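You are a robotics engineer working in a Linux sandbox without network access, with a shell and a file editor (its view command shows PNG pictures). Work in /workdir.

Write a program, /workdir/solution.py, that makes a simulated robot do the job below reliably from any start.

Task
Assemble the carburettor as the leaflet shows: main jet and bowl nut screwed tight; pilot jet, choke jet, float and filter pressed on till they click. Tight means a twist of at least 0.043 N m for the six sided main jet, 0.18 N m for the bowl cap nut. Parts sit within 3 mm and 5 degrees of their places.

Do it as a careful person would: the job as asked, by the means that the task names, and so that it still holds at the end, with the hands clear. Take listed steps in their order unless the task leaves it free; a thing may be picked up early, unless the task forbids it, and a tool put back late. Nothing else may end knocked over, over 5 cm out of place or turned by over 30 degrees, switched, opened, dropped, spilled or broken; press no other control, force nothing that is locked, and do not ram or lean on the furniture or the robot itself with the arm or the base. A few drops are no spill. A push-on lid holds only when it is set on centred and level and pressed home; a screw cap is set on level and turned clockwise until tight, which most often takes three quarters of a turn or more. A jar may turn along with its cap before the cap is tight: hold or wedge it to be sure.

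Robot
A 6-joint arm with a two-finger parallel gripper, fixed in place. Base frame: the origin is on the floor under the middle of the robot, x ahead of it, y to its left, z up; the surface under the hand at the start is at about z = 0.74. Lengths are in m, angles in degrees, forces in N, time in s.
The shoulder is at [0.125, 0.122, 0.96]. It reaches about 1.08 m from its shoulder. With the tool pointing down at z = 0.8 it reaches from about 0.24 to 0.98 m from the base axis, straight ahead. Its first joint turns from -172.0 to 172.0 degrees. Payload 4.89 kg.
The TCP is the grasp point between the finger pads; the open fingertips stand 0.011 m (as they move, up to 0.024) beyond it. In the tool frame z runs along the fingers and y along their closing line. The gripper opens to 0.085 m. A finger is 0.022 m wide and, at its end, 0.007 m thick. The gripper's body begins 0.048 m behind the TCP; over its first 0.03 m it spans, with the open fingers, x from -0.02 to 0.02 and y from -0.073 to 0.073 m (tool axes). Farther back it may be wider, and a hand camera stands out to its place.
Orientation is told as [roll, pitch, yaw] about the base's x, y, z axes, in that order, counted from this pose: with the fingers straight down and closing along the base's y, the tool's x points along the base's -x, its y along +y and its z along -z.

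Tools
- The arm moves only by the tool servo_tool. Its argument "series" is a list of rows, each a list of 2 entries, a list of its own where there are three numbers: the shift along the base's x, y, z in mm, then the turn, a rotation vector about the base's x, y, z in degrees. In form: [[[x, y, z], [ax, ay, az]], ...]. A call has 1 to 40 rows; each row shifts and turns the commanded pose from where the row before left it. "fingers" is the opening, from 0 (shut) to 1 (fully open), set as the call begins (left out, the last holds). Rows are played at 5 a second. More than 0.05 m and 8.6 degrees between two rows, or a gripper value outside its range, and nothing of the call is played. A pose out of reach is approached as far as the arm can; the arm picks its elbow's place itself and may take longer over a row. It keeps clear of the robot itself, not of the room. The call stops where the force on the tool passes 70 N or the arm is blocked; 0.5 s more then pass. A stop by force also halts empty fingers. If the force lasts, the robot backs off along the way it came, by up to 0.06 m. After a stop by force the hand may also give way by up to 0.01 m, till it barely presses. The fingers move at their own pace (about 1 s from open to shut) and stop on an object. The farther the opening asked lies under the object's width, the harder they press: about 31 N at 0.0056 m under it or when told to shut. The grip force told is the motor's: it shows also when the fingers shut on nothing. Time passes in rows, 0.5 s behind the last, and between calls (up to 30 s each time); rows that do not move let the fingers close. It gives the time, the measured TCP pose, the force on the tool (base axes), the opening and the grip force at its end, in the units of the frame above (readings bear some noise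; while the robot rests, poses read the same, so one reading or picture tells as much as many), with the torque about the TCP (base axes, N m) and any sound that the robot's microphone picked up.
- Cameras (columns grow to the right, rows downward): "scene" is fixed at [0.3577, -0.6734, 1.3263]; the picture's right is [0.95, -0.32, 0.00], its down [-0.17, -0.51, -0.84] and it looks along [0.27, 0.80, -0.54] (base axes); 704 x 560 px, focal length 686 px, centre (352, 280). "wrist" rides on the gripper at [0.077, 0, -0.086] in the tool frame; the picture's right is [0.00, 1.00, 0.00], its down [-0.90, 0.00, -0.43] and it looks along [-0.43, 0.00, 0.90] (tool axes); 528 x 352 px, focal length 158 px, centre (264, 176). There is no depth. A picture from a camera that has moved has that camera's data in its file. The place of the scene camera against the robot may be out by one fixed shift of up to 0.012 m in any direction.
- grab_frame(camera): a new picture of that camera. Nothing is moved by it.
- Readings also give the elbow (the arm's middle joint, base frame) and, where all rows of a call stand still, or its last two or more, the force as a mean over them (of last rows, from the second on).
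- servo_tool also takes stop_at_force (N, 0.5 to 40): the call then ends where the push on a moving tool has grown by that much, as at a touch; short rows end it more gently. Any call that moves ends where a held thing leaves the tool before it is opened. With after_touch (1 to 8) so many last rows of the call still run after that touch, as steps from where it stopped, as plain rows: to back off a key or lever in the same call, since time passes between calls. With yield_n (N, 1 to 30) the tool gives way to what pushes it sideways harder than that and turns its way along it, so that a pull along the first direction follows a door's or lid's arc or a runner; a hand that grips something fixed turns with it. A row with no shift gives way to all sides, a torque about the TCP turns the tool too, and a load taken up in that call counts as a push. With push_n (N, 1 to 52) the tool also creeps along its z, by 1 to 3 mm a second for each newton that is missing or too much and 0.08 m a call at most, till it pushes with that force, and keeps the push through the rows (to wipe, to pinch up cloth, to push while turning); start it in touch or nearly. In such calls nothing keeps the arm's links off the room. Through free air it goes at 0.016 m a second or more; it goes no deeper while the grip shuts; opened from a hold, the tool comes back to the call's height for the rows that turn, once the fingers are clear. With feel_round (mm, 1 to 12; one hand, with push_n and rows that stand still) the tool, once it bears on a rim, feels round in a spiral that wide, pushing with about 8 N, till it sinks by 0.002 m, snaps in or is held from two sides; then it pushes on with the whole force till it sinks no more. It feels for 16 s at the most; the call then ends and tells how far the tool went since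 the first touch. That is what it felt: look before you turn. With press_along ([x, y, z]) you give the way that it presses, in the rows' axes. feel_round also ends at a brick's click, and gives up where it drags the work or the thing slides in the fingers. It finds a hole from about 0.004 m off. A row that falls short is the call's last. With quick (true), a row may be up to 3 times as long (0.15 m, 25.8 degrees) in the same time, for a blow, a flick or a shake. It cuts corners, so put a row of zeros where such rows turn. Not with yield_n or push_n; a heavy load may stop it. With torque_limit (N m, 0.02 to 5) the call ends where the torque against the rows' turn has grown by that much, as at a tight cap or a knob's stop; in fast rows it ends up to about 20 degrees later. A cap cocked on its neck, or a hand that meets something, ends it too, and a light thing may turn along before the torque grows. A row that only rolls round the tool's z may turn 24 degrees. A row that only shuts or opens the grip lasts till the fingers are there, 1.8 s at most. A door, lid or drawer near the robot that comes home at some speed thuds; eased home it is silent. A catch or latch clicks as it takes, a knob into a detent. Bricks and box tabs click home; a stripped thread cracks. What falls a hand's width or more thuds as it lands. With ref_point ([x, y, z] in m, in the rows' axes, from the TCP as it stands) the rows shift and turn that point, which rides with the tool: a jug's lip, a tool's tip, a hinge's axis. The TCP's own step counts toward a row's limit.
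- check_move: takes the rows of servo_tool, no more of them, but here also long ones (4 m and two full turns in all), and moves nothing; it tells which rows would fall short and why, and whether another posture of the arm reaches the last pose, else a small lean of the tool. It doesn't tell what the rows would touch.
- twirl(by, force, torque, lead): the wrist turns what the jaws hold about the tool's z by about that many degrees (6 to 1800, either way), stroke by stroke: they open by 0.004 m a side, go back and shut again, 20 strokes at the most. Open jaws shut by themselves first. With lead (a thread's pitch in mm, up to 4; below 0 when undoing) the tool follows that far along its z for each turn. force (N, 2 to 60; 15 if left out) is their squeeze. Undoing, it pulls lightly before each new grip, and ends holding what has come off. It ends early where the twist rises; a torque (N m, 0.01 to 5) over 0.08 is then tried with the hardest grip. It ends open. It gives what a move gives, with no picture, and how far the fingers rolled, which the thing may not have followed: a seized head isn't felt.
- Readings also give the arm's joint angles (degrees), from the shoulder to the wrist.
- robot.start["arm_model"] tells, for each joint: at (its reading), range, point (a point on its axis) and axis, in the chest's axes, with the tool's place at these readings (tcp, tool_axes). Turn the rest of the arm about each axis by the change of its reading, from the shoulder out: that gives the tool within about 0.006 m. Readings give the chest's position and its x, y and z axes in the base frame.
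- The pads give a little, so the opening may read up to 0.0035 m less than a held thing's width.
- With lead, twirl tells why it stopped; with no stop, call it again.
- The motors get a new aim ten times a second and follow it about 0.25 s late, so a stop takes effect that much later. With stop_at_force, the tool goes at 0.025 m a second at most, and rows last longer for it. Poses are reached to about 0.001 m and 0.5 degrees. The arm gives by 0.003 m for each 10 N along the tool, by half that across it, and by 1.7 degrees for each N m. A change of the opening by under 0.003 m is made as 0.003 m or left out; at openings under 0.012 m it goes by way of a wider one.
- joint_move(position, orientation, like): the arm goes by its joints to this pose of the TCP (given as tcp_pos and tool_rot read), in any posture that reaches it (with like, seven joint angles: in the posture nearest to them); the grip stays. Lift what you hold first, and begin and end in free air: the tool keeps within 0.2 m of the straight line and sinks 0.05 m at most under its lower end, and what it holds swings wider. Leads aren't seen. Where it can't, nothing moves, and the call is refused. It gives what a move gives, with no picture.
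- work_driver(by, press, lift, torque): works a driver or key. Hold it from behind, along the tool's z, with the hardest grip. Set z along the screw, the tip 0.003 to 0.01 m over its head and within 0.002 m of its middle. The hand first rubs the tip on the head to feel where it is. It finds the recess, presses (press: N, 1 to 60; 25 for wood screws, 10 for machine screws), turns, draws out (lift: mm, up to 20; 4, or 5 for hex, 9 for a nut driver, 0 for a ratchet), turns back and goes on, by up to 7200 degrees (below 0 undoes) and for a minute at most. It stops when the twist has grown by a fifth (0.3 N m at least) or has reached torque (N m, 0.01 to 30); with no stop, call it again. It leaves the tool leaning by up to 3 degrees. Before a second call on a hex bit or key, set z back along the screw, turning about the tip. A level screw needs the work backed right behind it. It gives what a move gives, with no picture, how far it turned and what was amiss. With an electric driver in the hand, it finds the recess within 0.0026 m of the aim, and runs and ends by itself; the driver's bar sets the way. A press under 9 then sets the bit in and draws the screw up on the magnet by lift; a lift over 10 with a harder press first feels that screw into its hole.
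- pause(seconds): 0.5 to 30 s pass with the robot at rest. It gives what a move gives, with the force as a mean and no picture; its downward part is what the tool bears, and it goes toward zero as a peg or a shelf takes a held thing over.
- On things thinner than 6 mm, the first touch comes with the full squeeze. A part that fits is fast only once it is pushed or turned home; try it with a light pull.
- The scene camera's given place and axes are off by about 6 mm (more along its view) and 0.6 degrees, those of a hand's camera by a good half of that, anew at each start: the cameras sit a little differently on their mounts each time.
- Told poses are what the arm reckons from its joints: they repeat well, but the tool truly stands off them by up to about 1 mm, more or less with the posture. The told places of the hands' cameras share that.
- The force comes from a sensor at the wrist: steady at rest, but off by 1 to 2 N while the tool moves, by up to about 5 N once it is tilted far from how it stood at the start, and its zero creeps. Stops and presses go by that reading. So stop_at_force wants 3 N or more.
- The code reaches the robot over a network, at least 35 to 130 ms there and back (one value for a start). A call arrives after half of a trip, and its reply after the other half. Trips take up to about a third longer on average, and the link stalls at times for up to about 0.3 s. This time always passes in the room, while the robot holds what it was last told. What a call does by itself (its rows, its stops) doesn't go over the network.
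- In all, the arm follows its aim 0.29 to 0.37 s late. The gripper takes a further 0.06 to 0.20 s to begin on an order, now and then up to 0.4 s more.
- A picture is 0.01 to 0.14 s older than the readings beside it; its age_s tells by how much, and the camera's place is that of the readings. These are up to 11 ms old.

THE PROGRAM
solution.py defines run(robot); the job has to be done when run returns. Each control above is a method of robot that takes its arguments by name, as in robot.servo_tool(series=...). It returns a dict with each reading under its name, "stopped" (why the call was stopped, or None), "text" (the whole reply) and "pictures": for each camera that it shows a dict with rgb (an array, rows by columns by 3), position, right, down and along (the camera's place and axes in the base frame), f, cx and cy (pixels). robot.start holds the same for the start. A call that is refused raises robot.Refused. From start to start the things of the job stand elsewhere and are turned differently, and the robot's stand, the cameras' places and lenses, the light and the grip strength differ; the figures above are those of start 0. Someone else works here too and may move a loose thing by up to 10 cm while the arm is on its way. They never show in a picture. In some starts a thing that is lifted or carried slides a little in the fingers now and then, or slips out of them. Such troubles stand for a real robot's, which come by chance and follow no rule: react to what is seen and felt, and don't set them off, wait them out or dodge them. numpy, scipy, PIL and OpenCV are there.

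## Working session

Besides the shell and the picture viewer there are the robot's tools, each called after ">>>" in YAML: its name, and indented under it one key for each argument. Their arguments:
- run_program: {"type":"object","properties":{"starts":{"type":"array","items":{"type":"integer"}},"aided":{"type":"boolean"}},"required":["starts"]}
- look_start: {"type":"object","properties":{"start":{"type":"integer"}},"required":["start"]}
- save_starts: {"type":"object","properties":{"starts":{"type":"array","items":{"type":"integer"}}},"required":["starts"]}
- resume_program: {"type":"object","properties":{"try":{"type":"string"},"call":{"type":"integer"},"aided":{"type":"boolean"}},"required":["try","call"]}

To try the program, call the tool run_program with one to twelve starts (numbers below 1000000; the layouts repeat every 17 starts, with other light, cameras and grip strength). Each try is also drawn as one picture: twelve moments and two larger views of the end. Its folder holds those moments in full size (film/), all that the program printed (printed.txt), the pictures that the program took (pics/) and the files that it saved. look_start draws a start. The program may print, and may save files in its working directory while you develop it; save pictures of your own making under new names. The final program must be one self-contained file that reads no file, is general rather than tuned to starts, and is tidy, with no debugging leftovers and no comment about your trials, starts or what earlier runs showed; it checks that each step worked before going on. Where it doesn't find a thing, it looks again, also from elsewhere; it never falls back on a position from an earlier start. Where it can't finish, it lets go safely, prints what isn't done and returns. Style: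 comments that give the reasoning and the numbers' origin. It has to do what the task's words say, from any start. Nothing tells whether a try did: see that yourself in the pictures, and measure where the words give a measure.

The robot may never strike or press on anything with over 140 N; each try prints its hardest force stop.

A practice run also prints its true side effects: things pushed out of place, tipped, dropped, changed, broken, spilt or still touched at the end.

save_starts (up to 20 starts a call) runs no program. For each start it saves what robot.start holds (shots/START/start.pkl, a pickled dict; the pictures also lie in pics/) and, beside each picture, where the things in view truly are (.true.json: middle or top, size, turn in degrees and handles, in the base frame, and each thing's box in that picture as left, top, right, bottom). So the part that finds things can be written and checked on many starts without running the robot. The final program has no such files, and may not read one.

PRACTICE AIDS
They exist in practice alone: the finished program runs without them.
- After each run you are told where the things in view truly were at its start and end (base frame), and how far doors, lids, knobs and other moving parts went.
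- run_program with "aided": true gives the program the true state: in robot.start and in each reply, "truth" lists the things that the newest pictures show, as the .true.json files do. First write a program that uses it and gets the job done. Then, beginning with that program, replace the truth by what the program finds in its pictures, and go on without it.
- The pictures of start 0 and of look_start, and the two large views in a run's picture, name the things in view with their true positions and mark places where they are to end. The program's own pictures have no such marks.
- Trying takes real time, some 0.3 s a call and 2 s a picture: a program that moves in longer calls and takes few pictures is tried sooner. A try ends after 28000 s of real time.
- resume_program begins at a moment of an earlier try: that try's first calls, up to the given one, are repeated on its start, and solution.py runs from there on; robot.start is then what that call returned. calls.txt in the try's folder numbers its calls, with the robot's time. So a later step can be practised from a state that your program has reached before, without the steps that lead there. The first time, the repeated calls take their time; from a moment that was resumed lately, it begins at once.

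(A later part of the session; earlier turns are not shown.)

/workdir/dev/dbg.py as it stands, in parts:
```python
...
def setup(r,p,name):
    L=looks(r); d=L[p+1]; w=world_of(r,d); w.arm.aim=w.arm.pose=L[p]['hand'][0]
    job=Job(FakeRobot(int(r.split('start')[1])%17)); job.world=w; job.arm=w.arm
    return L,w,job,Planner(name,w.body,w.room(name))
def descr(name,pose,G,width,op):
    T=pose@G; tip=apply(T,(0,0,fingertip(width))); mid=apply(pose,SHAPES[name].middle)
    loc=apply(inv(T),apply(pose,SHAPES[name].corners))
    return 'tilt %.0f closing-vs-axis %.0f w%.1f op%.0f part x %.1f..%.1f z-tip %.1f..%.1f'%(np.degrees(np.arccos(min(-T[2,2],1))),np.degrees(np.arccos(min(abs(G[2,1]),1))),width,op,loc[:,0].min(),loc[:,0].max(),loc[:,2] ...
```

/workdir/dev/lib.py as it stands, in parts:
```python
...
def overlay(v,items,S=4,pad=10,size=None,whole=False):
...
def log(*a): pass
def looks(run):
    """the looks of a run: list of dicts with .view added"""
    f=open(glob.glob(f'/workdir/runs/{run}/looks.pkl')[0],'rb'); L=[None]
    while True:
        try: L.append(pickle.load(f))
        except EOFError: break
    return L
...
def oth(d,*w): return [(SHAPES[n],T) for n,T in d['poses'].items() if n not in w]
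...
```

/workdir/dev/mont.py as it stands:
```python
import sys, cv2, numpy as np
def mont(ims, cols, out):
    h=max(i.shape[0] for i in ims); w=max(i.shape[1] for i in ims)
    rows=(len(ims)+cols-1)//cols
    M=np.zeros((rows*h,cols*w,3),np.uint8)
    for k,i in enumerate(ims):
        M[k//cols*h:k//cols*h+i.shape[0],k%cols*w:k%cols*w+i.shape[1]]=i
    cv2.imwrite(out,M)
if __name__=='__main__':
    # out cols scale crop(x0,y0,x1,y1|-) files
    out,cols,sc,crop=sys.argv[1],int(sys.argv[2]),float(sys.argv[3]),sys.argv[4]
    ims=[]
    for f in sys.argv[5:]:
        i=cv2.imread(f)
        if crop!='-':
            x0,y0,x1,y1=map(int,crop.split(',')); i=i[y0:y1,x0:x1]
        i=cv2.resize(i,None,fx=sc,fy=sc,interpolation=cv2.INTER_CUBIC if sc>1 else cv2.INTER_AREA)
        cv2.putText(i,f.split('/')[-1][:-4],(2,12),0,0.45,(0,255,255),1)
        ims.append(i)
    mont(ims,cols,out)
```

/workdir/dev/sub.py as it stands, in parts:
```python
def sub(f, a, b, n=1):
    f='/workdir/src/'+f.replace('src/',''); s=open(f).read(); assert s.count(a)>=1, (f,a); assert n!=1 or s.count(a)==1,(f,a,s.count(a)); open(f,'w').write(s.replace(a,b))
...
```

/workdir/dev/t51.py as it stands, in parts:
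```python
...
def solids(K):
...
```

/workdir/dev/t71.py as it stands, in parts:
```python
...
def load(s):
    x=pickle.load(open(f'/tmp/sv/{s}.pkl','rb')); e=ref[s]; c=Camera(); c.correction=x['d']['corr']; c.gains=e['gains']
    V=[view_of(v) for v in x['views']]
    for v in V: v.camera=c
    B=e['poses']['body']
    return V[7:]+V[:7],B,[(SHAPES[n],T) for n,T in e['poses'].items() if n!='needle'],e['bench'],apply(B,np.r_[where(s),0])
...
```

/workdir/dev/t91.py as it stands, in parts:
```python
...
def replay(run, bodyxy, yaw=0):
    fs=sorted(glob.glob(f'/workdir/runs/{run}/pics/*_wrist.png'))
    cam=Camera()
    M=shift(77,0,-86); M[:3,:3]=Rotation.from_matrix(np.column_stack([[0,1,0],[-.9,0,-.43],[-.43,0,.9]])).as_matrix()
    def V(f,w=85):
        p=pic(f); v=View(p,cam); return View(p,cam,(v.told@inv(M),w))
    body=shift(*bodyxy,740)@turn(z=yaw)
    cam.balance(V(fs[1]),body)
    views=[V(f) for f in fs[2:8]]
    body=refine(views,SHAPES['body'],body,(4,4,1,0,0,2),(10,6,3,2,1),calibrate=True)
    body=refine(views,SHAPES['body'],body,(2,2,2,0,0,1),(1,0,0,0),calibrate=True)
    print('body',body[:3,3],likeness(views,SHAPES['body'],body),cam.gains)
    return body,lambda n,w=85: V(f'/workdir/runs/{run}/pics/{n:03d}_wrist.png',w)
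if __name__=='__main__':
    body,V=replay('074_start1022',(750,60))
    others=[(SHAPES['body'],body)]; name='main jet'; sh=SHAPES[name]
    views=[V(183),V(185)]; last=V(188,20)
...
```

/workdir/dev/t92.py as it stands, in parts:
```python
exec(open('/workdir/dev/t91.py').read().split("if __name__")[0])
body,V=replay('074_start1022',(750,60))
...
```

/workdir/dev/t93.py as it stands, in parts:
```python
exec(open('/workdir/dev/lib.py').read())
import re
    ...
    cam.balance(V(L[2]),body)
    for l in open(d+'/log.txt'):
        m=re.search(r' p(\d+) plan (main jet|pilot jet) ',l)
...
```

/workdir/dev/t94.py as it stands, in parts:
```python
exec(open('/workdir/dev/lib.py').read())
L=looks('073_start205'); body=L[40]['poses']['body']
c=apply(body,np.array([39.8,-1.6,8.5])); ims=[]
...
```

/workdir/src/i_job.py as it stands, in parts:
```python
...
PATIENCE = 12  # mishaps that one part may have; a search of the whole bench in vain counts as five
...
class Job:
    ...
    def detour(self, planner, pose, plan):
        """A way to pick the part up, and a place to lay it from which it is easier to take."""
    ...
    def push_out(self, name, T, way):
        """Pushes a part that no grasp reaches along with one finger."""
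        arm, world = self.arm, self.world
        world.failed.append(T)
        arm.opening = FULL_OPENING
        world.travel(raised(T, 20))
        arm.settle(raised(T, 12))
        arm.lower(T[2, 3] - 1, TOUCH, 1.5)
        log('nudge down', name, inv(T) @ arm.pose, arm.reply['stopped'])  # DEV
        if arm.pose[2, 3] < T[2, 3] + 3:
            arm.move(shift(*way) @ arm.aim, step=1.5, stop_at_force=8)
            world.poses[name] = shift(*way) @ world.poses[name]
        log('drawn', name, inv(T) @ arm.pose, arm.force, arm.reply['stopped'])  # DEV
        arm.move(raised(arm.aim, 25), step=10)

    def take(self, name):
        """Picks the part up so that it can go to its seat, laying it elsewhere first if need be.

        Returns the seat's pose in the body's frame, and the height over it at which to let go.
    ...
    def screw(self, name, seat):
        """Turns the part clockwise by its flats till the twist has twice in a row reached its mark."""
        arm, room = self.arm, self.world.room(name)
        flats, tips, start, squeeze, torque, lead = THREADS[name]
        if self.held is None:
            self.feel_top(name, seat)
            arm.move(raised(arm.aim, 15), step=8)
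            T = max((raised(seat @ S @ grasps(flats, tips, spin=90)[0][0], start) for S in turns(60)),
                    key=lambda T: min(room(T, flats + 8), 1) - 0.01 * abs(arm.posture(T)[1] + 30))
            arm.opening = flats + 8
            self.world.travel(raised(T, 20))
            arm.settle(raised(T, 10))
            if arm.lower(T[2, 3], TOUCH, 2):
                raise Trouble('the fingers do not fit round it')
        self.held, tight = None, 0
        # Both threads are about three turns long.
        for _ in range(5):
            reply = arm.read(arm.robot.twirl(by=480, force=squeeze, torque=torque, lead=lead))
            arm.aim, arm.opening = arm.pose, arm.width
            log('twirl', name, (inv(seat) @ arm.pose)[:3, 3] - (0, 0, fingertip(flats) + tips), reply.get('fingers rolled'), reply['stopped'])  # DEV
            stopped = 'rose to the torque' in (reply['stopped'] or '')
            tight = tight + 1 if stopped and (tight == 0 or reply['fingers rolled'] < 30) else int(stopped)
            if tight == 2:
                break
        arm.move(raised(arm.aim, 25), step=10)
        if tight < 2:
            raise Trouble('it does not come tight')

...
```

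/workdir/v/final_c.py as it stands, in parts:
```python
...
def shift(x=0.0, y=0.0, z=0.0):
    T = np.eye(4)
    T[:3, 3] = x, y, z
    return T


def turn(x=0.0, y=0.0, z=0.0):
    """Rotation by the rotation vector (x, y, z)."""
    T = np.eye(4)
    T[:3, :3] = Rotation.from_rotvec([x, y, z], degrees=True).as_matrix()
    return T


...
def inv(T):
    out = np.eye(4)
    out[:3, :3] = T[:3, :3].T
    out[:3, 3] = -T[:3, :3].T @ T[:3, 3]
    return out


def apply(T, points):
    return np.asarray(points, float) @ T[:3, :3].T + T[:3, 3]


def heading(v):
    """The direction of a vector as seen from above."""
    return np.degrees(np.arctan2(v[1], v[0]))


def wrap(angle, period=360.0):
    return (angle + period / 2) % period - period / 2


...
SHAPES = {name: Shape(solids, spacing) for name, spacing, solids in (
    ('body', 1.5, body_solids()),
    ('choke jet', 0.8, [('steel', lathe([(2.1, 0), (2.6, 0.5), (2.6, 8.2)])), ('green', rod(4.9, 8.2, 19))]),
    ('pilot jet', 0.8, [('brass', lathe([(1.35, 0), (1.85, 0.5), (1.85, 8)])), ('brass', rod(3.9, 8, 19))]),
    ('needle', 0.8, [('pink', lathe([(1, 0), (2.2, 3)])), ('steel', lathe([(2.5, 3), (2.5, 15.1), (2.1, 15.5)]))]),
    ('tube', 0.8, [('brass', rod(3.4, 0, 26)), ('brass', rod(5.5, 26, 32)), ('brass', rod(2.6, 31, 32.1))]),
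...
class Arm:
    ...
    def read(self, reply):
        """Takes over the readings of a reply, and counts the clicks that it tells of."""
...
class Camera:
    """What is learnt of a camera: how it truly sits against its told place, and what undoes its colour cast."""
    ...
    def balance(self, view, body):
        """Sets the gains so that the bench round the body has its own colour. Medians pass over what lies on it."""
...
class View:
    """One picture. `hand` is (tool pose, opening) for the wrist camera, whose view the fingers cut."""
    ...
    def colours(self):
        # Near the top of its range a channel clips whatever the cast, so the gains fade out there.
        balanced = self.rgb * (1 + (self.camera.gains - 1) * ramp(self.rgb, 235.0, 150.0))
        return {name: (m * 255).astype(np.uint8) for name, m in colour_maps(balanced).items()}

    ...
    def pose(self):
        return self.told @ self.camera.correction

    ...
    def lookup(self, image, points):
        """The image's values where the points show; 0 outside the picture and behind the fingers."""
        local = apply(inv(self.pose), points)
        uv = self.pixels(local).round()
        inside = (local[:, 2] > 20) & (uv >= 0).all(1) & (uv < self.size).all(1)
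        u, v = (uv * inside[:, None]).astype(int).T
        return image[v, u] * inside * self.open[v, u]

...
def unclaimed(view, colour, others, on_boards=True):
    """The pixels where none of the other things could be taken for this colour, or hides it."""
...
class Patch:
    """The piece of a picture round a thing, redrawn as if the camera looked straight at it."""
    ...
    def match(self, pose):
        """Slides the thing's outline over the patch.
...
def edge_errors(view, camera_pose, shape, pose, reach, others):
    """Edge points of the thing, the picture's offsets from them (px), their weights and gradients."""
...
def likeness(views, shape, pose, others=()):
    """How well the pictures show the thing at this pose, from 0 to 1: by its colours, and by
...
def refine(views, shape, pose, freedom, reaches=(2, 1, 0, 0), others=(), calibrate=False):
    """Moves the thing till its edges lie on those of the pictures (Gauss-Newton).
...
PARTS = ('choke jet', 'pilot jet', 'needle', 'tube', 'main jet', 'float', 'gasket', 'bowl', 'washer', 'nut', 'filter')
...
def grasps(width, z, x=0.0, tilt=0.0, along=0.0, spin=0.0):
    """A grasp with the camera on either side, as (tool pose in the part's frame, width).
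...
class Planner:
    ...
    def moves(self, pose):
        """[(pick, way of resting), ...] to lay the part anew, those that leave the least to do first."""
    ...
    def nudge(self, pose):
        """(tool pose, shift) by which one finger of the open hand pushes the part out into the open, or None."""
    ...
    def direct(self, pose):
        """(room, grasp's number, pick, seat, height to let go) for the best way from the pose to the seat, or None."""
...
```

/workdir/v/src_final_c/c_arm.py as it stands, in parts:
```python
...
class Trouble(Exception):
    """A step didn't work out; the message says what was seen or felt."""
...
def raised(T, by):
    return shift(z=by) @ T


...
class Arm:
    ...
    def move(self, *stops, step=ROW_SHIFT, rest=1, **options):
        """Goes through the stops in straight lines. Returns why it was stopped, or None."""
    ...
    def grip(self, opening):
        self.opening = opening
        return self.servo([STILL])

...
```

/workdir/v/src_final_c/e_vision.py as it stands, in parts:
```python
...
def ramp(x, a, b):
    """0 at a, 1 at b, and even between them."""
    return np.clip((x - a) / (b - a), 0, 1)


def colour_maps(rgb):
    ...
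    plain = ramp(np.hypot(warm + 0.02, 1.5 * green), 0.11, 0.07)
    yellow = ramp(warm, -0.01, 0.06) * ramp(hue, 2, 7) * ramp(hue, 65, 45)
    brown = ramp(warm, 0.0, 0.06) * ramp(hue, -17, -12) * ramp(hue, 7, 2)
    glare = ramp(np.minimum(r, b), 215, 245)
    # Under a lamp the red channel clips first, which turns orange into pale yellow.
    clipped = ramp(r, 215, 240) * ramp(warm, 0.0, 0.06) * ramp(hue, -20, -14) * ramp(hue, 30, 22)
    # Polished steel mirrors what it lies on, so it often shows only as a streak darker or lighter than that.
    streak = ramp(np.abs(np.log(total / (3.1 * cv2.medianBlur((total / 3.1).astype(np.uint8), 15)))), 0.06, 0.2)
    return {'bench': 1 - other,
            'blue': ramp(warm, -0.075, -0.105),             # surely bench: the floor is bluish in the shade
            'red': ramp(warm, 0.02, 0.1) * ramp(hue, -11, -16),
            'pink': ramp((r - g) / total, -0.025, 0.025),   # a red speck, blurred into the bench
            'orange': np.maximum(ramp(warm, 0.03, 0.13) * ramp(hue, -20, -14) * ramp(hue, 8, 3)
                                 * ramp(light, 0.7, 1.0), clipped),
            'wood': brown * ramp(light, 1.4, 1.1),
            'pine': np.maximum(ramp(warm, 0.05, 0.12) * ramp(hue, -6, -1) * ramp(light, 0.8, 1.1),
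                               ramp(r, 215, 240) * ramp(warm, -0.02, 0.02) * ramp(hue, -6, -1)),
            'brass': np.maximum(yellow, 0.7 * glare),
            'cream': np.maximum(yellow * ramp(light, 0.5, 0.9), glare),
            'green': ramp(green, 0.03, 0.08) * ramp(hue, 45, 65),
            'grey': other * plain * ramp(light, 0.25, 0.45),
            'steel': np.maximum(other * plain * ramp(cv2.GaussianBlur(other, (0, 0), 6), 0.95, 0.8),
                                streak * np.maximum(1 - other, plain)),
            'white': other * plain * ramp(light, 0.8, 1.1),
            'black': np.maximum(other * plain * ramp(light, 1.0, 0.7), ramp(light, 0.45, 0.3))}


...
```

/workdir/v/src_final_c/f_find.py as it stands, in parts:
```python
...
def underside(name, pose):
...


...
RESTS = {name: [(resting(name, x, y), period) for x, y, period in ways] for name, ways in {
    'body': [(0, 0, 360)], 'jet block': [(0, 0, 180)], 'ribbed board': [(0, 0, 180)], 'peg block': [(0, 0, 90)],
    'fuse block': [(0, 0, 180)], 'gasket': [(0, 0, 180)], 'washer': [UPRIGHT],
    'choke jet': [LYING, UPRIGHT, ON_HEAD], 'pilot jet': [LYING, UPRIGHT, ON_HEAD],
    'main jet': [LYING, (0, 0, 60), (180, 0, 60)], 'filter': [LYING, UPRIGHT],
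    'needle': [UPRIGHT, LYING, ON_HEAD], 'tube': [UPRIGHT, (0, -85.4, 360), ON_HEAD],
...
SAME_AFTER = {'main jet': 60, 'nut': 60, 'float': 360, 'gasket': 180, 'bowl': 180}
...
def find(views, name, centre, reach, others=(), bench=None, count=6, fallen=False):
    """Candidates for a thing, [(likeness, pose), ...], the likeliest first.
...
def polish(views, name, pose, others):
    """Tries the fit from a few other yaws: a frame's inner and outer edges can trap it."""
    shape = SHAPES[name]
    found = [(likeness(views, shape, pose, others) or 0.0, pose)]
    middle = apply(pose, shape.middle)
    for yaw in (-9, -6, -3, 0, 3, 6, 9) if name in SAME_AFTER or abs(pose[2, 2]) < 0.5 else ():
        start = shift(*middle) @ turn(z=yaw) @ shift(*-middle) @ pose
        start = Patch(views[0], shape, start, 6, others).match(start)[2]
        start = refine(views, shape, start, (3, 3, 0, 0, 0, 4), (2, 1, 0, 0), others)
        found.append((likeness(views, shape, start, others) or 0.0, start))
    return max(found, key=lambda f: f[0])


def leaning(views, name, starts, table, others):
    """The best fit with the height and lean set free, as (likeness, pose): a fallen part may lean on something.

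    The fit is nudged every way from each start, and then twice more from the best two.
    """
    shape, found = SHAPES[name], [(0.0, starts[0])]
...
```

View /tmp/m2.png

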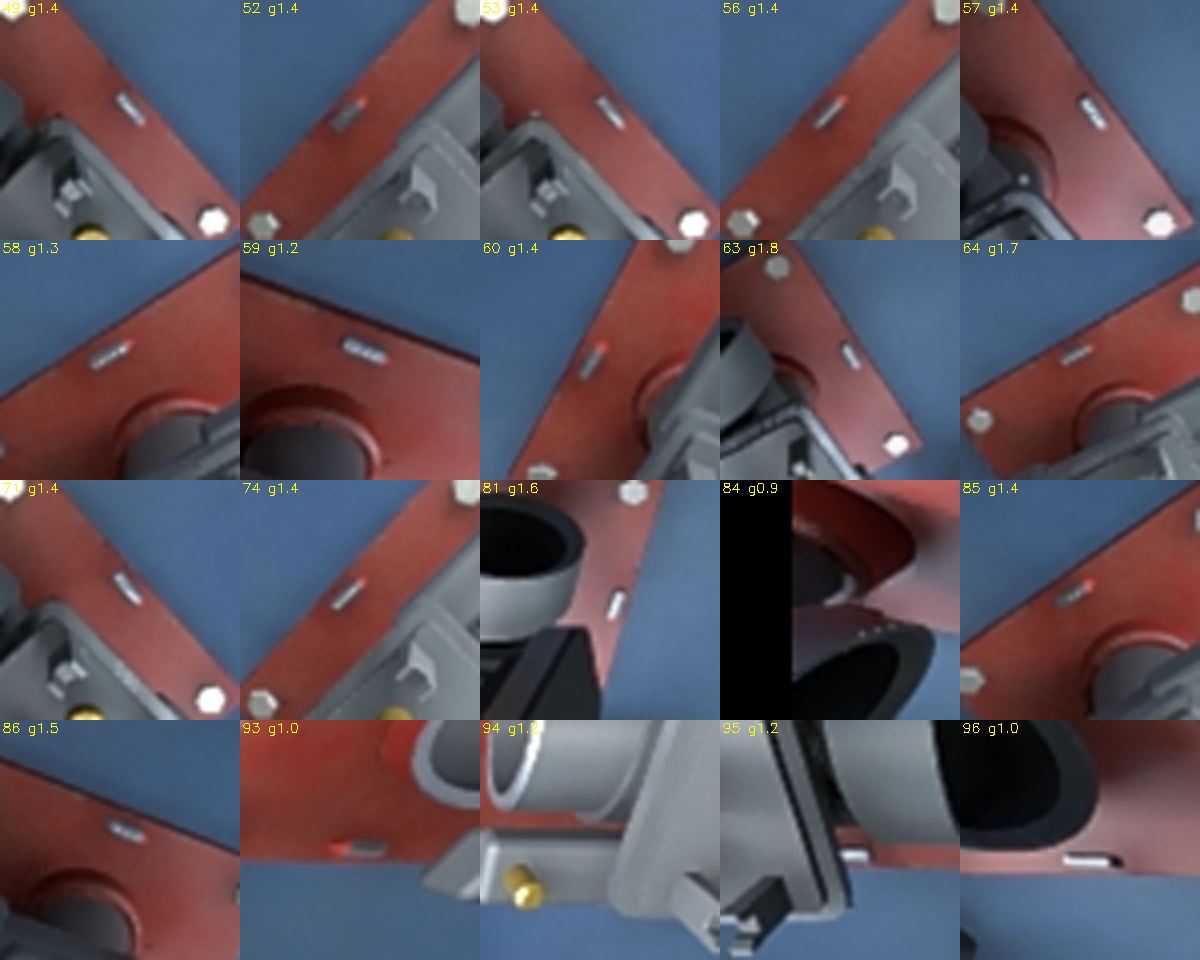

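```bash
cd /workdir && cat > /tmp/e2.py <<'EOF'
exec(open('dev/sub.py').read())
sub('src/f_find.py', """    middle = apply(pose, shape.middle)
    for yaw in (-9, -6, -3, 0, 3, 6, 9) if name in SAME_AFTER or abs(pose[2, 2]) < 0.5 else ():
        start = shift(*middle) @ turn(z=yaw) @ shift(*-middle) @ pose
        start = Patch(views[0], shape, start, 6, others).match(start)[2]
        start = refine(views, shape, start, (3, 3, 0, 0, 0, 4), (2, 1, 0, 0), others)
        found.append((likeness(views, shape, start, others) or 0.0, start))
    return max(found, key=lambda f: f[0])
""", """    middle = apply(pose, shape.middle)
    for yaw in (-9, -6, -3, 0, 3, 6, 9) if name in SAME_AFTER or abs(pose[2, 2]) < 0.5 else ():
        start = shift(*middle) @ turn(z=yaw) @ shift(*-middle) @ pose
        start = Patch(views[0], shape, start, 6, others).match(start)[2]
        start = refine(views, shape, start, (3, 3, 0, 0, 0, 4), (2, 1, 0, 0), others)
        found.append((likeness(views, shape, start, others) or 0.0, start))
    # The main jet's short shank may be too dark to count as brass. So it's tried lying every way round its head.
    for yaw in range(0, 360, 30) if name == 'main jet' else ():
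        head, lying = shape.solids[1][1].mean(0), turn(z=yaw) @ RESTS[name][0][0]
        start = shift(*(apply(pose, head) - apply(lying, head))[:2], underside(name, pose)) @ lying
        start = refine(views, shape, start, (2, 2, 0, 0, 0, 10), (2, 1, 1, 0, 0), others)
        found.append((likeness(views, shape, start, others) or 0.0, start))
    return max(found, key=lambda f: f[0])
""")
EOF
python3 /tmp/e2.py; cat > dev/t95.py <<'EOF'
exec(open('/workdir/dev/t91.py').read().split("if __name__")[0])
import re
name='main jet'; sh=SHAPES[name]
if sys.argv[1]=='x':
    body,V=replay('074_start1022',(750,60)); others=[(SHAPES['body'],body)]; views=[V(183),V(185)]
    for s,T in find(views,name,np.array([658,-30,body[2,3]]),sh.radius+12,others,None,3,True)[:7]:
        s2,P=polish(views,name,T,others); print(round(s,2),T[:3,2],'->',round(s2,2),P[:3,2],apply(P,sh.middle))
    sys.exit()
n=0; worst=[]
for d in sorted(glob.glob('/workdir/runs/'+sys.argv[1])):
    run=d.split('/')[-1]
    try: L=looks(run); L[15]
    except Exception: continue
    cam=Camera(); cam.correction=L[15]['corr']; body=L[15]['poses']['body']
    def V(x):
        p=dict(x['pic']); p['rgb']=cv2.imdecode(p['rgb'],cv2.IMREAD_COLOR); return View(p,cam,x['hand'])
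    cam.balance(V(L[2]),body)
    for l in open(d+'/log.txt'):
        m=re.search(r' p(\d+) plan main jet .*tilt (\d+)',l)
        if not m: continue
        p=int(m[1])
        if p+1>=len(L) or name not in L[p+1]['poses']: continue
        P=L[p+1]['poses'][name]; others=oth(L[p+1],name); views=[V(L[p-1]),V(L[p])]
        s,T=polish(views,name,P,others); n+=1
        tr=L[p]['truth']; tr=[t for t in (tr['things'] if isinstance(tr,dict) else tr or []) if 'main jet' in t['name']]
        if not tr: continue
        e=[abs(wrap(heading(-X[:3,2])-tr[0]['yaw'],360)) for X in (P,T)]
        worst.append(e)
        a=np.degrees(np.arccos(np.clip(T[:3,2]@P[:3,2],-1,1)))
        if a>8 or abs(P[2,2])>.5: print(run,p,'changed %.0f'%a,'P z',P[2,2].round(1),'true tilt',m[2],'score %.2f'%s,np.round(e))
w=np.array(worst); print(n,'yaw err old/new: median',np.median(w,0),'90%',np.percentile(w,90,axis=0))
EOF
python3 dev/t95.py x; (timeout 400 python3 dev/t95.py '0[46][2-49]_*' > /tmp/o1 2>&1 &  timeout 400 python3 dev/t95.py '0[57][0-7]_*' > /tmp/o2 2>&1; wait); cat /tmp/o1 /tmp/o2
```

```text
body [749.98  60.11 740.14] 0.502914073117539 [1.04 1.   0.93]
0.53 [ 0. -0. -1.] -> 0.6 [-0.25  0.97 -0.  ] [657.66 -30.57 744.6 ]
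0.53 [ 0. -0. -1.] -> 0.6 [-0.33  0.94  0.  ] [657.75 -30.41 744.6 ]
0.53 [ 0.  0. -1.] -> 0.59 [-0.33  0.95  0.  ] [657.76 -30.4  744.6 ]
0.52 [ 0.33 -0.94  0.  ] -> 0.6 [-0.33  0.94  0.  ] [657.77 -30.39 744.6 ]
0.5 [-0.  0.  1.] -> 0.6 [-0.33  0.94  0.  ] [657.74 -30.37 744.6 ]
0.47 [-0. -0.  1.] -> 0.6 [-0.33  0.94  0.  ] [657.72 -30.38 744.6 ]
0.46 [-0.97 -0.23 -0.  ] -> 0.6 [-0.33  0.94  0.  ] [657.73 -30.41 744.6 ]
41 yaw err old/new: median [1.16 1.06] 90% [87.12 84.87]
054_start127 53 changed 8 P z 0.0 true tilt 90 score 0.65 [6. 3.]
96 yaw err old/new: median [1.16 1.19] 90% [4.65 4.57]
```

```bash
cd /workdir && cat > dev/t96.py <<'EOF'
exec(open('/workdir/dev/lib.py').read())
L=looks('073_start205'); body=L[40]['poses']['body']; name='needle'; sh=SHAPES[name]
cam=Camera(); cam.correction=L[40]['corr']
def V(k):
    x=L[k]; p=dict(x['pic']); p['rgb']=cv2.imdecode(p['rgb'],cv2.IMREAD_COLOR); return View(p,cam,x['hand'])
cam.balance(V(2),body)
others=oth(L[57],name); c=apply(body,np.array([39.8,-1.6,0]))
ims=[]
for ks in ((57,58),(59,60),(85,86),(63,64)):
    views=[V(k) for k in ks]
    f=find(views,name,c,sh.radius+12,others,L[57]['bench'],3,True)
    print(ks,[(round(s,2),apply(inv(body)@T,sh.middle).round(1).tolist(),T[:3,2].round(1).tolist()) for s,T in f[:3]])
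    if not f: continue
    s,T=polish(views,name,f[0][1],others)
    print('   polished',round(s,2),[(round(float(Patch(v,sh,T,others=others).match(T)[0]),2), round(float((lambda f:f[3].sum()/f[5].sum())(edge_errors(v,v.pose,sh,T,0,others))),2), round(float(v.lookup(unclaimed(v,'steel',others),edge_errors(v,v.pose,sh,T,0,others)[0]).mean()),2)) for v in views])
    for v in views:
        a=overlay(v,[(sh,T)],size=200,pad=14); rgb=v.rgb; v.rgb=np.dstack([v.colours['pink'],v.colours['steel'],v.colours['steel']]); b=overlay(v,[(sh,T)],size=200,pad=14); v.rgb=rgb; ims+=[a,b]
mont(ims,6,'/tmp/m2.png')
pickle.dump(T,open('/tmp/needleT.pkl','wb'))
EOF
python3 dev/t96.py; cat dev/dbg.py
```

```text
(57, 58) [(np.float64(0.36), [44.4, -1.1, 8.5], [0.0, 1.0, 0.0]), (np.float64(0.35), [44.6, 1.4, 8.5], [-0.0, -1.0, -0.0]), (np.float64(0.26), [46.8, 2.3, 13.8], [0.0, -0.0, 1.0])]
   polished 0.37 [(0.52, 0.44, 0.85), (0.27, 0.38, 0.96)]
(59, 60) [(np.float64(0.36), [44.2, -1.2, 8.5], [0.1, 1.0, -0.0]), (np.float64(0.31), [44.3, 1.1, 8.5], [-0.1, -1.0, 0.0]), (np.float64(0.16), [46.4, 8.6, 2.5], [-0.4, -0.9, 0.0])]
   polished 0.36 [(0.42, 0.37, 0.97), (0.16, 0.55, 0.89)]
(85, 86) [(np.float64(0.32), [44.2, -1.5, 8.5], [0.1, 1.0, -0.0]), (np.float64(0.29), [44.0, 0.8, 8.5], [-0.0, -1.0, 0.0]), (np.float64(0.28), [46.4, -1.9, 7.8], [0.0, 0.0, 1.0])]
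   polished 0.32 [(0.15, 0.54, 0.87), (0.37, 0.33, 0.96)]
(63, 64) [(np.float64(0.33), [44.0, 0.8, 8.5], [0.0, -1.0, -0.0]), (np.float64(0.32), [43.9, -0.9, 8.5], [0.0, 1.0, 0.0]), (np.float64(0.24), [47.0, 1.8, 13.8], [0.0, -0.0, 1.0])]
   polished 0.33 [(0.43, 0.6, 0.76), (0.14, 0.45, 0.77)]
exec(open('/workdir/dev/bench.py').read().split("if __name__")[0])
def setup(r,p,name):
    L=looks(r); d=L[p+1]; w=world_of(r,d); w.arm.aim=w.arm.pose=L[p]['hand'][0]
    job=Job(FakeRobot(int(r.split('start')[1])%17)); job.world=w; job.arm=w.arm
    return L,w,job,Planner(name,w.body,w.room(name))
def descr(name,pose,G,width,op):
    T=pose@G; tip=apply(T,(0,0,fingertip(width))); mid=apply(pose,SHAPES[name].middle)
    loc=apply(inv(T),apply(pose,SHAPES[name].corners))
    return 'tilt %.0f closing-vs-axis %.0f w%.1f op%.0f part x %.1f..%.1f z-tip %.1f..%.1f'%(np.degrees(np.arccos(min(-T[2,2],1))),np.degrees(np.arccos(min(abs(G[2,1]),1))),width,op,loc[:,0].min(),loc[:,0].max(),loc[:,2].min()-fingertip(width),loc[:,2].max()-fingertip(width))
```

View /tmp/m2.png

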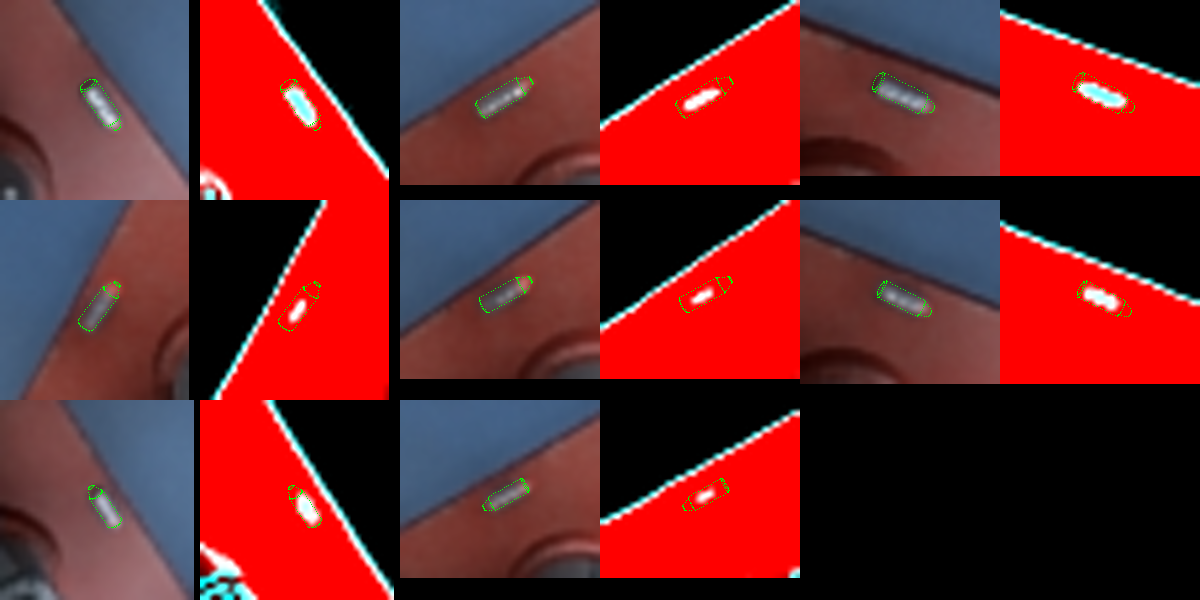

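```bash
cd /workdir && cat > /tmp/e3.py <<'EOF'
exec(open('dev/sub.py').read())
sub('src/e_vision.py', """    return {'bench': 1 - other,
            'blue': ramp(warm, -0.075, -0.105),             # surely bench: the floor is bluish in the shade
            'red': ramp(warm, 0.02, 0.1) * ramp(hue, -11, -16),
""", """    # On the red plate it's reddish, but less so than the plate.
    red, redness = ramp(warm, 0.02, 0.1) * ramp(hue, -11, -16), np.clip(255 * (r - g) / total, 0, 255)
    plate, plate_redness = (cv2.medianBlur(m.astype(np.uint8), 15) for m in (255 * red, redness))
    return {'bench': 1 - other,
            'blue': ramp(warm, -0.075, -0.105),             # surely bench: the floor is bluish in the shade
            'red': red,
""")
sub('src/e_vision.py', """            'steel': np.maximum(other * plain * ramp(cv2.GaussianBlur(other, (0, 0), 6), 0.95, 0.8),
                                streak * np.maximum(1 - other, plain)),
""", """            'steel': np.max([other * plain * ramp(cv2.GaussianBlur(other, (0, 0), 6), 0.95, 0.8),
                             streak * np.maximum(1 - other, plain),
                             plate / 255 * ramp(redness / (plate_redness + 1.0), 0.75, 0.5)], 0),
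""")
EOF
python3 /tmp/e3.py; python3 dev/t96.py; cat > dev/t97.py <<'EOF'
exec(open('/workdir/dev/dbg.py').read())
L,w,job,pl=setup('073_start205',60,'needle')
T=pickle.load(open('/tmp/needleT.pkl','rb'))
w.poses['needle']=T
t=time.time(); print('direct',pl.direct(T)); mv=pl.moves(T); print(len(mv),time.time()-t)
for pick,rest in mv[:4]: print(descr('needle',pick[2],pick[0],pick[1],pick[3]),pick[4:],rest[0][2,2])
d=job.detour(pl,T,None); print('detour',d and (descr('needle',d[0][2],d[0][0],d[0][1],d[0][3]),d[1][2,2]),time.time()-t)
if not d: print(pl.nudge(T))
EOF
python3 dev/t97.py
```

```text
(57, 58) [(np.float64(0.47), [44.3, -1.0, 8.5], [0.0, 1.0, 0.0]), (np.float64(0.46), [44.5, 1.4, 8.5], [-0.0, -1.0, -0.0]), (np.float64(0.35), [46.8, 2.3, 13.8], [0.0, -0.0, 1.0])]
   polished 0.48 [(0.6, 0.43, 0.94), (0.58, 0.33, 0.98)]
(59, 60) [(np.float64(0.51), [43.4, -1.5, 8.5], [-0.0, 1.0, -0.0]), (np.float64(0.48), [43.9, 1.1, 8.5], [0.0, -1.0, 0.0]), (np.float64(0.27), [45.6, -2.9, 13.8], [0.0, 0.0, 1.0])]
   polished 0.51 [(0.66, 0.3, 1.0), (0.5, 0.58, 1.0)]
(85, 86) [(np.float64(0.49), [43.7, -1.7, 8.5], [0.0, 1.0, -0.0]), (np.float64(0.45), [44.2, 0.8, 8.5], [-0.0, -1.0, 0.0]), (np.float64(0.23), [48.9, -3.5, 13.8], [-0.0, 0.0, 1.0])]
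   polished 0.49 [(0.54, 0.48, 0.96), (0.62, 0.32, 1.0)]
(63, 64) [(np.float64(0.47), [43.9, -0.9, 8.5], [0.0, 1.0, 0.0]), (np.float64(0.46), [43.9, 0.9, 8.5], [-0.0, -1.0, 0.0]), (np.float64(0.35), [47.0, 1.6, 13.8], [0.0, -0.0, 1.0])]
   polished 0.47 [(0.58, 0.52, 0.78), (0.55, 0.41, 0.9)]
direct None
2 13.480966329574585
tilt 25 closing-vs-axis 0 w15.5 op26 part x -12.6..-7.6 z-tip -4.5..0.5 (array([29.99,  0.73]),) 2.220446049250313e-16
tilt 25 closing-vs-axis 0 w15.5 op26 part x -11.8..-6.8 z-tip -4.1..0.8 (array([29.99,  0.73]),) 2.220446049250313e-16
detour ('tilt 25 closing-vs-axis 0 w15.5 op26 part x -12.6..-7.6 z-tip -4.5..0.5', np.float64(2.220446049250313e-16)) 44.93438100814819
```

View /tmp/m2.png

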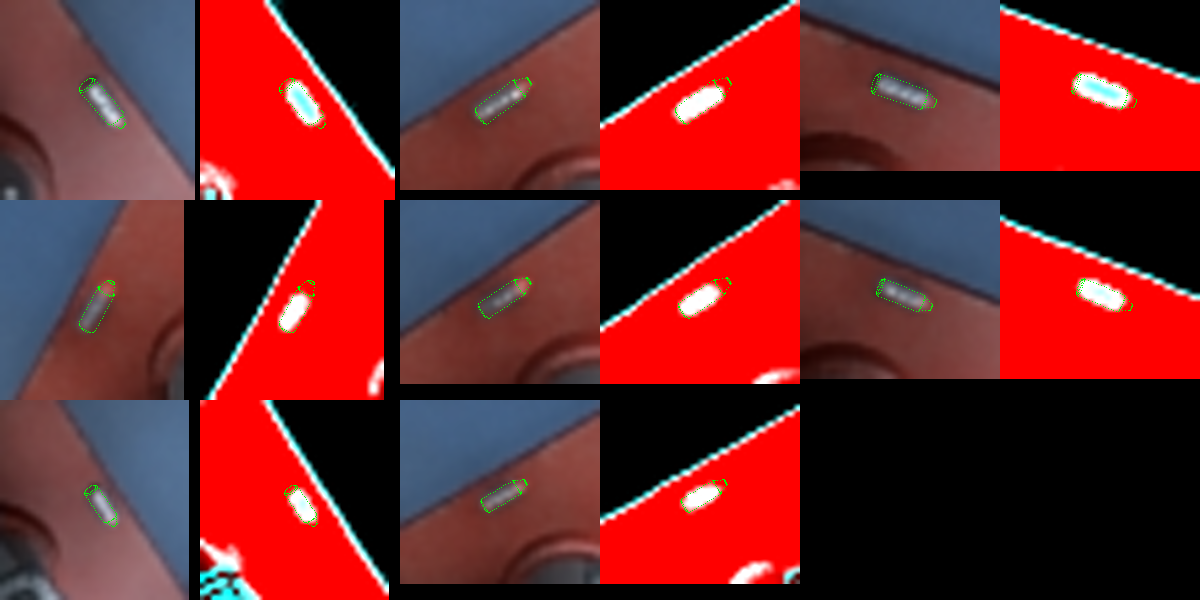

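```bash
cd /workdir && cat > /tmp/e4.py <<'EOF'
exec(open('dev/sub.py').read())
sub('src/i_job.py', """        self.held, tight = None, 0
        # Both threads are about three turns long.
""", """        self.held, tight, height = None, 0, arm.pose[2, 3]
        # Both threads are about three turns long.
""")
sub('src/i_job.py', """                break
        arm.move(raised(arm.aim, 25), step=10)
        if tight < 2:
            raise Trouble('it does not come tight')
""", """                break
        # With no twist after twice as many turns, it isn't on its thread, and may be upside down: it's taken off.
        if not tight:
            arm.move(raised(arm.aim, height - arm.aim[2, 3]), rest=2)
            arm.grip(0)
            self.held, self.seated = (name, grasps(flats, tips, spin=90)[0][0], flats), None
            raise Trouble('it does not catch its thread')
        arm.move(raised(arm.aim, 25), step=10)
        if tight < 2:
            raise Trouble('it does not come tight')
""")
EOF
python3 /tmp/e4.py; cat src/c_arm.py | sed -n 1,168p; cat dev/callof.sh; dev/callof.sh 073_start205 38; grep -n 'done tube' runs/073_start202/log.txt
```

```text
# ---------------------------------------------------------------------------
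# The arm.
# ---------------------------------------------------------------------------

DOWN = np.diag([-1.0, 1.0, -1.0, 1.0])   # tool axes at roll, pitch, yaw = 0
FULL_OPENING = 85.0
ROW_SHIFT, ROW_TURN, ROWS = 45.0, 8.2, 40  # just under servo_tool's limits
STILL = [[0.0, 0.0, 0.0], [0.0, 0.0, 0.0]]


class Trouble(Exception):
    """A step didn't work out; the message says what was seen or felt."""


class Slipped(Trouble):
    """The held part has left the fingers."""


class Blocked(Trouble):
    """The held part doesn't go into its seat."""


class Missing(Trouble):
    """The part was let go at its seat, but isn't in it."""


class Lost(Trouble):
    """The part is nowhere to be seen."""


def raised(T, by):
    return shift(z=by) @ T


def fingertip(opening):
    """How far the fingertips stand beyond the TCP: they swing on 57 mm links, from 11 mm open to 24 mm shut."""
    return np.sqrt(57.15 ** 2 - (opening / 2 - 6.3) ** 2) - 32.8


def lean_and_yaw(T):
    """Splits an orientation into a yaw about the vertical and a lean away from it."""
    axis = np.cross((0, 0, -1), T[:3, 2])
    lean = axis / max(norm(axis), 1e-9) * np.degrees(np.arctan2(norm(axis), -T[2, 2]))
    return lean, heading((turn(*-lean) @ T @ DOWN)[:3, 0])


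class Arm:
    """Moves the tool by poses. `aim` is the commanded pose, `pose` the measured one."""

    def __init__(self, robot):
        self.robot = robot
        self.opening = FULL_OPENING
        self.clicks = 0
        self.read(robot.start)
        self.aim = self.pose
        model = robot.start['arm_model']
        chest = np.array(robot.start['chest position']) * 1000
        point, axis = chest + np.array(model['point']) * 1000, np.array(model['axis'])

        def across(a, b):
            return norm(np.cross(point[a] - point[b], axis[1]))

        self.base = point[0]
        self.upper_arm, self.forearm = across(1, 3), across(3, 4)
        self.side_offset = (point[6] - point[0]) @ axis[1]
        self.wrist_link = (point[5] - point[6]) @ axis[5]
        self.hand_length = (chest + np.array(model['tcp']) * 1000 - point[5]) @ axis[6]

    def read(self, reply):
        """Takes over the readings of a reply, and counts the clicks that it tells of."""
        self.pose = shift(*np.array(reply['tcp_pos']) * 1000)
        self.pose[:3, :3] = (Rotation.from_euler('xyz', reply['tool_rot'], degrees=True).as_matrix()
                             @ DOWN[:3, :3])
        self.width = reply['gripper_width'] * 1000
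        self.force = np.array(reply['contact_force'])
        self.clicks += 'snap' in str(reply.get('heard'))
        self.reply = reply
        return reply

    def posture(self, T):
        """First joint, last joint, stretch (0 to 1) and the wrist's centres for a tool pose."""
        wrist = T[:3, 3] - self.hand_length * T[:3, 2]
        out = wrist - self.base
        swing = heading(out) - np.degrees(np.arcsin(min(self.side_offset / norm(out[:2]), 1)))
        side = turn(z=swing)[:3, 1]
        link = np.cross(side, T[:3, 2])
        link /= norm(link)
        roll = np.degrees(np.arctan2(np.cross(link, T[:3, 0]) @ T[:3, 2], link @ T[:3, 0]))
        knee = wrist + self.wrist_link * link
        forearm_end = knee - self.side_offset * side
        stretch = norm(forearm_end - self.base) / (self.upper_arm + self.forearm)
        return swing, roll, stretch, np.array([wrist, knee, forearm_end])

    def between(self, A, B, step=ROW_SHIFT):
        """Poses on the straight way from A to B, yawing round the way that the last joint allows."""
        (lean_a, yaw_a), (lean_b, yaw_b) = lean_and_yaw(A), lean_and_yaw(B)
        change = np.subtract(self.posture(B)[:2], self.posture(A)[:2])
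        by_joints = change[0] - change[1]
        yaw = by_joints + wrap(yaw_b - yaw_a - by_joints)
        way, lean = B[:3, 3] - A[:3, 3], lean_b - lean_a
        n = int(max(norm(way) / step, (abs(yaw) + norm(lean)) / ROW_TURN)) + 1
        return [shift(*A[:3, 3] + s * way) @ turn(*lean_a + s * lean) @ turn(z=yaw_a + s * yaw) @ DOWN
                for s in np.arange(1, n + 1) / n]

    def rows(self, poses):
        """servo_tool's rows from the present aim through these poses."""
        return [[(B[:3, 3] - A[:3, 3]).tolist(), rotvec(B @ inv(A)).tolist()]
                for A, B in zip([self.aim] + poses, poses)]

    def servo(self, rows, **options):
        return self.read(self.robot.servo_tool(series=rows, fingers=self.opening / FULL_OPENING, **options))

    def lag(self, T):
        """How much farther the tool is from T than its load explains, at twice the told give of 0.3 mm a newton."""
        return max(norm((T - self.pose)[:3, 3]), norm(rotvec(T @ inv(self.pose)))) - 0.6 * norm(self.force)

    def move(self, *stops, step=ROW_SHIFT, rest=1, **options):
        """Goes through the stops in straight lines. Returns why it was stopped, or None."""
        poses = []
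        for A, B in zip((self.aim,) + stops, stops):
            poses += self.between(A, B, step)
        poses += [poses[-1]] * rest
        for i in range(0, len(poses), ROWS):
            part = poses[i:i + ROWS]
            stopped = self.servo(self.rows(part), **options)['stopped']
            # After a long swing, the arm may need a moment more. What is left then is rounding.
            late = not stopped and self.lag(part[-1]) > 2
            if late:
                stopped = self.servo([STILL] * 5)['stopped'] or self.lag(part[-1]) > 6 and 'the arm fell short'
                log('LAG', inv(part[-1]) @ self.pose, self.force, stopped)  # DEV
            self.aim = self.pose if stopped or late else part[-1]
            if stopped and 'left the tool' in stopped:
                raise Slipped('it slipped out of the fingers')
            if stopped:
                return stopped
        return None

    def lower(self, z, force, step):
        """Goes straight down to the height z in steps of that length, or till it pushes with that force."""
        return self.move(raised(self.aim, z - self.aim[2, 3]), step=step, stop_at_force=force)

    def grip(self, opening):
        self.opening = opening
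        return self.servo([STILL])

    def settle(self, T):
        """Takes out what the pose is off by. The arm's aim goes in steps of 1 mm and 0.5 degrees,
        so half a step is left, or half its diagonal."""
        for left in (0.55, 0.55, 0.72, 0.72):
            self.aim = self.pose
            if np.abs(T - self.pose)[:3, 3].max() < left and norm(rotvec(T @ inv(self.pose))) < 1.1 * left:
                break
            self.move(T, rest=2)
        self.aim = self.pose

    def point(self, T, tip):
        """Settles at T, then leans the tool by up to 1.5 degrees till the tip (a point in the tool's
        frame) stands over its place to 0.2 mm: finer than a shift can do."""
        self.settle(T)
        for _ in range(3):
            lever = self.pose[:3, :3] @ tip
            miss = (apply(T, tip) - apply(self.pose, tip)) * (1, 1, 0)
            lean = np.degrees(np.cross(lever * (0, 0, 1), miss)) / lever[2] ** 2
            if norm(miss) < 0.2 or norm(lean) < 0.3 or norm(rotvec(turn(*lean) @ self.pose @ inv(T))) > 1.5:
                break
            self.move(shift(*self.aim[:3, 3]) @ turn(*lean) @ shift(*-self.aim[:3, 3]) @ self.aim, rest=2)
#!/bin/bash
# callof.sh RUN picture : call number of that picture
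grep grab_frame /workdir/runs/$1/calls.txt | sed -n "$2p"
154 345.5 s grab_frame
57: 342 p38 done tube
```

```bash
cd /workdir && cat > /tmp/e5.py <<'EOF'
exec(open('dev/sub.py').read())
sub('src/i_job.py', """        # With no twist after twice as many turns, it isn't on its thread, and may be upside down: it's taken off.
        if not tight:
            arm.move(raised(arm.aim, height - arm.aim[2, 3]), rest=2)
            arm.grip(0)
            self.held, self.seated = (name, grasps(flats, tips, spin=90)[0][0], flats), None
            raise Trouble('it does not catch its thread')
""", """        # With no twist after twice as many turns, it may be upside down. If a light pull lifts it, it's taken off.
        if not tight:
            arm.move(raised(arm.aim, height - arm.aim[2, 3]), rest=2)
            arm.grip(0)
            if not arm.move(raised(arm.aim, 10), step=2, stop_at_force=6):
                self.held, self.seated = (name, grasps(flats, tips, spin=90)[0][0], flats), None
                raise Trouble('it does not catch its thread')
            arm.grip(flats + 8)
""")
EOF
python3 /tmp/e5.py; cat > dev/p1.py <<'EOF'
def experiment(job):  # DEV
    global PARTS  # DEV
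    job.world.camera.balance(job.world.first_views[1], job.world.body)  # DEV
    job.world.poses.pop('needle', None)  # DEV
    fit = job.fit  # DEV
    def one(name, patience=PATIENCE):  # DEV
        if name != 'needle': return False  # DEV
        loc = job.world.locate; first = [True]  # DEV
        def locate(n, last_seen=None):  # DEV
            if first: first.pop(); last_seen = job.world.body[:3, 3]  # DEV
            return loc(n, last_seen)  # DEV
        job.world.locate = locate  # DEV
        return fit(name, patience)  # DEV
    job.fit = one  # DEV
EOF
echo 073_start205 > dev/resume.txt; ./build.sh src/[a-j]_*.py dev/p1.py; dev/callof.sh 073_start202 38; sed -n 150,168p runs/073_start205/calls.txt
```

```text
160 311.2 s grab_frame
150 340.2 s servo_tool
151 342.3 s servo_tool
152 342.4 s grab_frame
153 345.4 s servo_tool
154 345.5 s grab_frame
155 347.2 s servo_tool
156 349.4 s servo_tool
157 350.7 s servo_tool
158 351.5 s servo_tool
159 353.2 s servo_tool
160 354.5 s servo_tool
161 355.8 s servo_tool
162 358.2 s servo_tool
163 359.9 s servo_tool
164 364.7 s servo_tool
165 366.9 s servo_tool
166 367.0 s grab_frame
167 370.4 s servo_tool
168 370.4 s grab_frame
```

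>>> resume_program:
  try: "073_start205"
  call: 163
  aided: true

```text
start 205: the program ran to its end; ended at 1737 s after 410 calls; force stops 0; side effects: none; picture: runs/075_start205/film.png
truly, at the start (base frame, m): float needle middle [0.796, 0.18, 0.748], turned 136.0 degrees; emulsion tube middle [0.833, 0.175, 0.756], turned 50.0 degrees; bowl gasket middle [0.668, -0.132, 0.755], turned -79.0 degrees; drilled float bowl middle [0.767, -0.065, 0.756], turned -55.0 degrees; fibre washer middle [0.653, 0.259, 0.758], turned -73.0 degrees; pilot jet middle [0.824, 0.082, 0.744], turned 16.0 degrees; choke jet middle [0.637, 0.052, 0.745], turned 177.0 degrees; six sided main jet middle [0.831, 0.002, 0.744], turned 63.0 degrees; twin float middle [0.537, 0.122, 0.749], turned 82.0 degrees; bowl cap nut middle [0.564, -0.031, 0.751], turned 45.0 degrees; fuel filter middle [0.555, -0.199, 0.751], turned -131.0 degrees; jet block middle [0.616, 0.295, 0.748], turned -73.0 degrees
truly, at the end (base frame, m): float needle middle [0.716, 0.061, 0.832], turned 46.0 degrees; emulsion tube middle [0.833, 0.175, 0.756], turned 50.0 degrees; bowl gasket middle [0.668, -0.132, 0.755], turned -79.0 degrees; drilled float bowl middle [0.767, -0.065, 0.756], turned -55.0 degrees; fibre washer middle [0.653, 0.259, 0.758], turned -73.0 degrees; pilot jet middle [0.679, 0.073, 0.835], turned 66.0 degrees; choke jet middle [0.679, 0.047, 0.835], turned -110.0 degrees; six sided main jet middle [0.831, 0.002, 0.744], turned 63.0 degrees; twin float middle [0.537, 0.122, 0.749], turned 82.0 degrees; bowl cap nut middle [0.564, -0.031, 0.751], turned 45.0 degrees; fuel filter middle [0.555, -0.199, 0.751], turned -131.0 degrees; carburettor leaflet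 middle [0.967, 0.148, 0.873], turned -92.0 degrees; ribbed board middle [0.668, -0.132, 0.747], turned -79.0 degrees; peg block middle [0.74, -0.211, 0.748], turned -92.0 degrees; jet block middle [0.616, 0.295, 0.748], turned -73.0 degrees; fifteen amp fuse middle [0.707, -0.34, 0.759], turned -90.0 degrees
needle: the hand has no room to take it
needle: the hand has no room to take it
needle: the hand has no room to take it
needle: the hand has no room to take it
needle: the hand has no room to take it
needle: the hand has no room to take it
Not fitted: tube, main jet, float, gasket, bowl, washer, nut, filter
```

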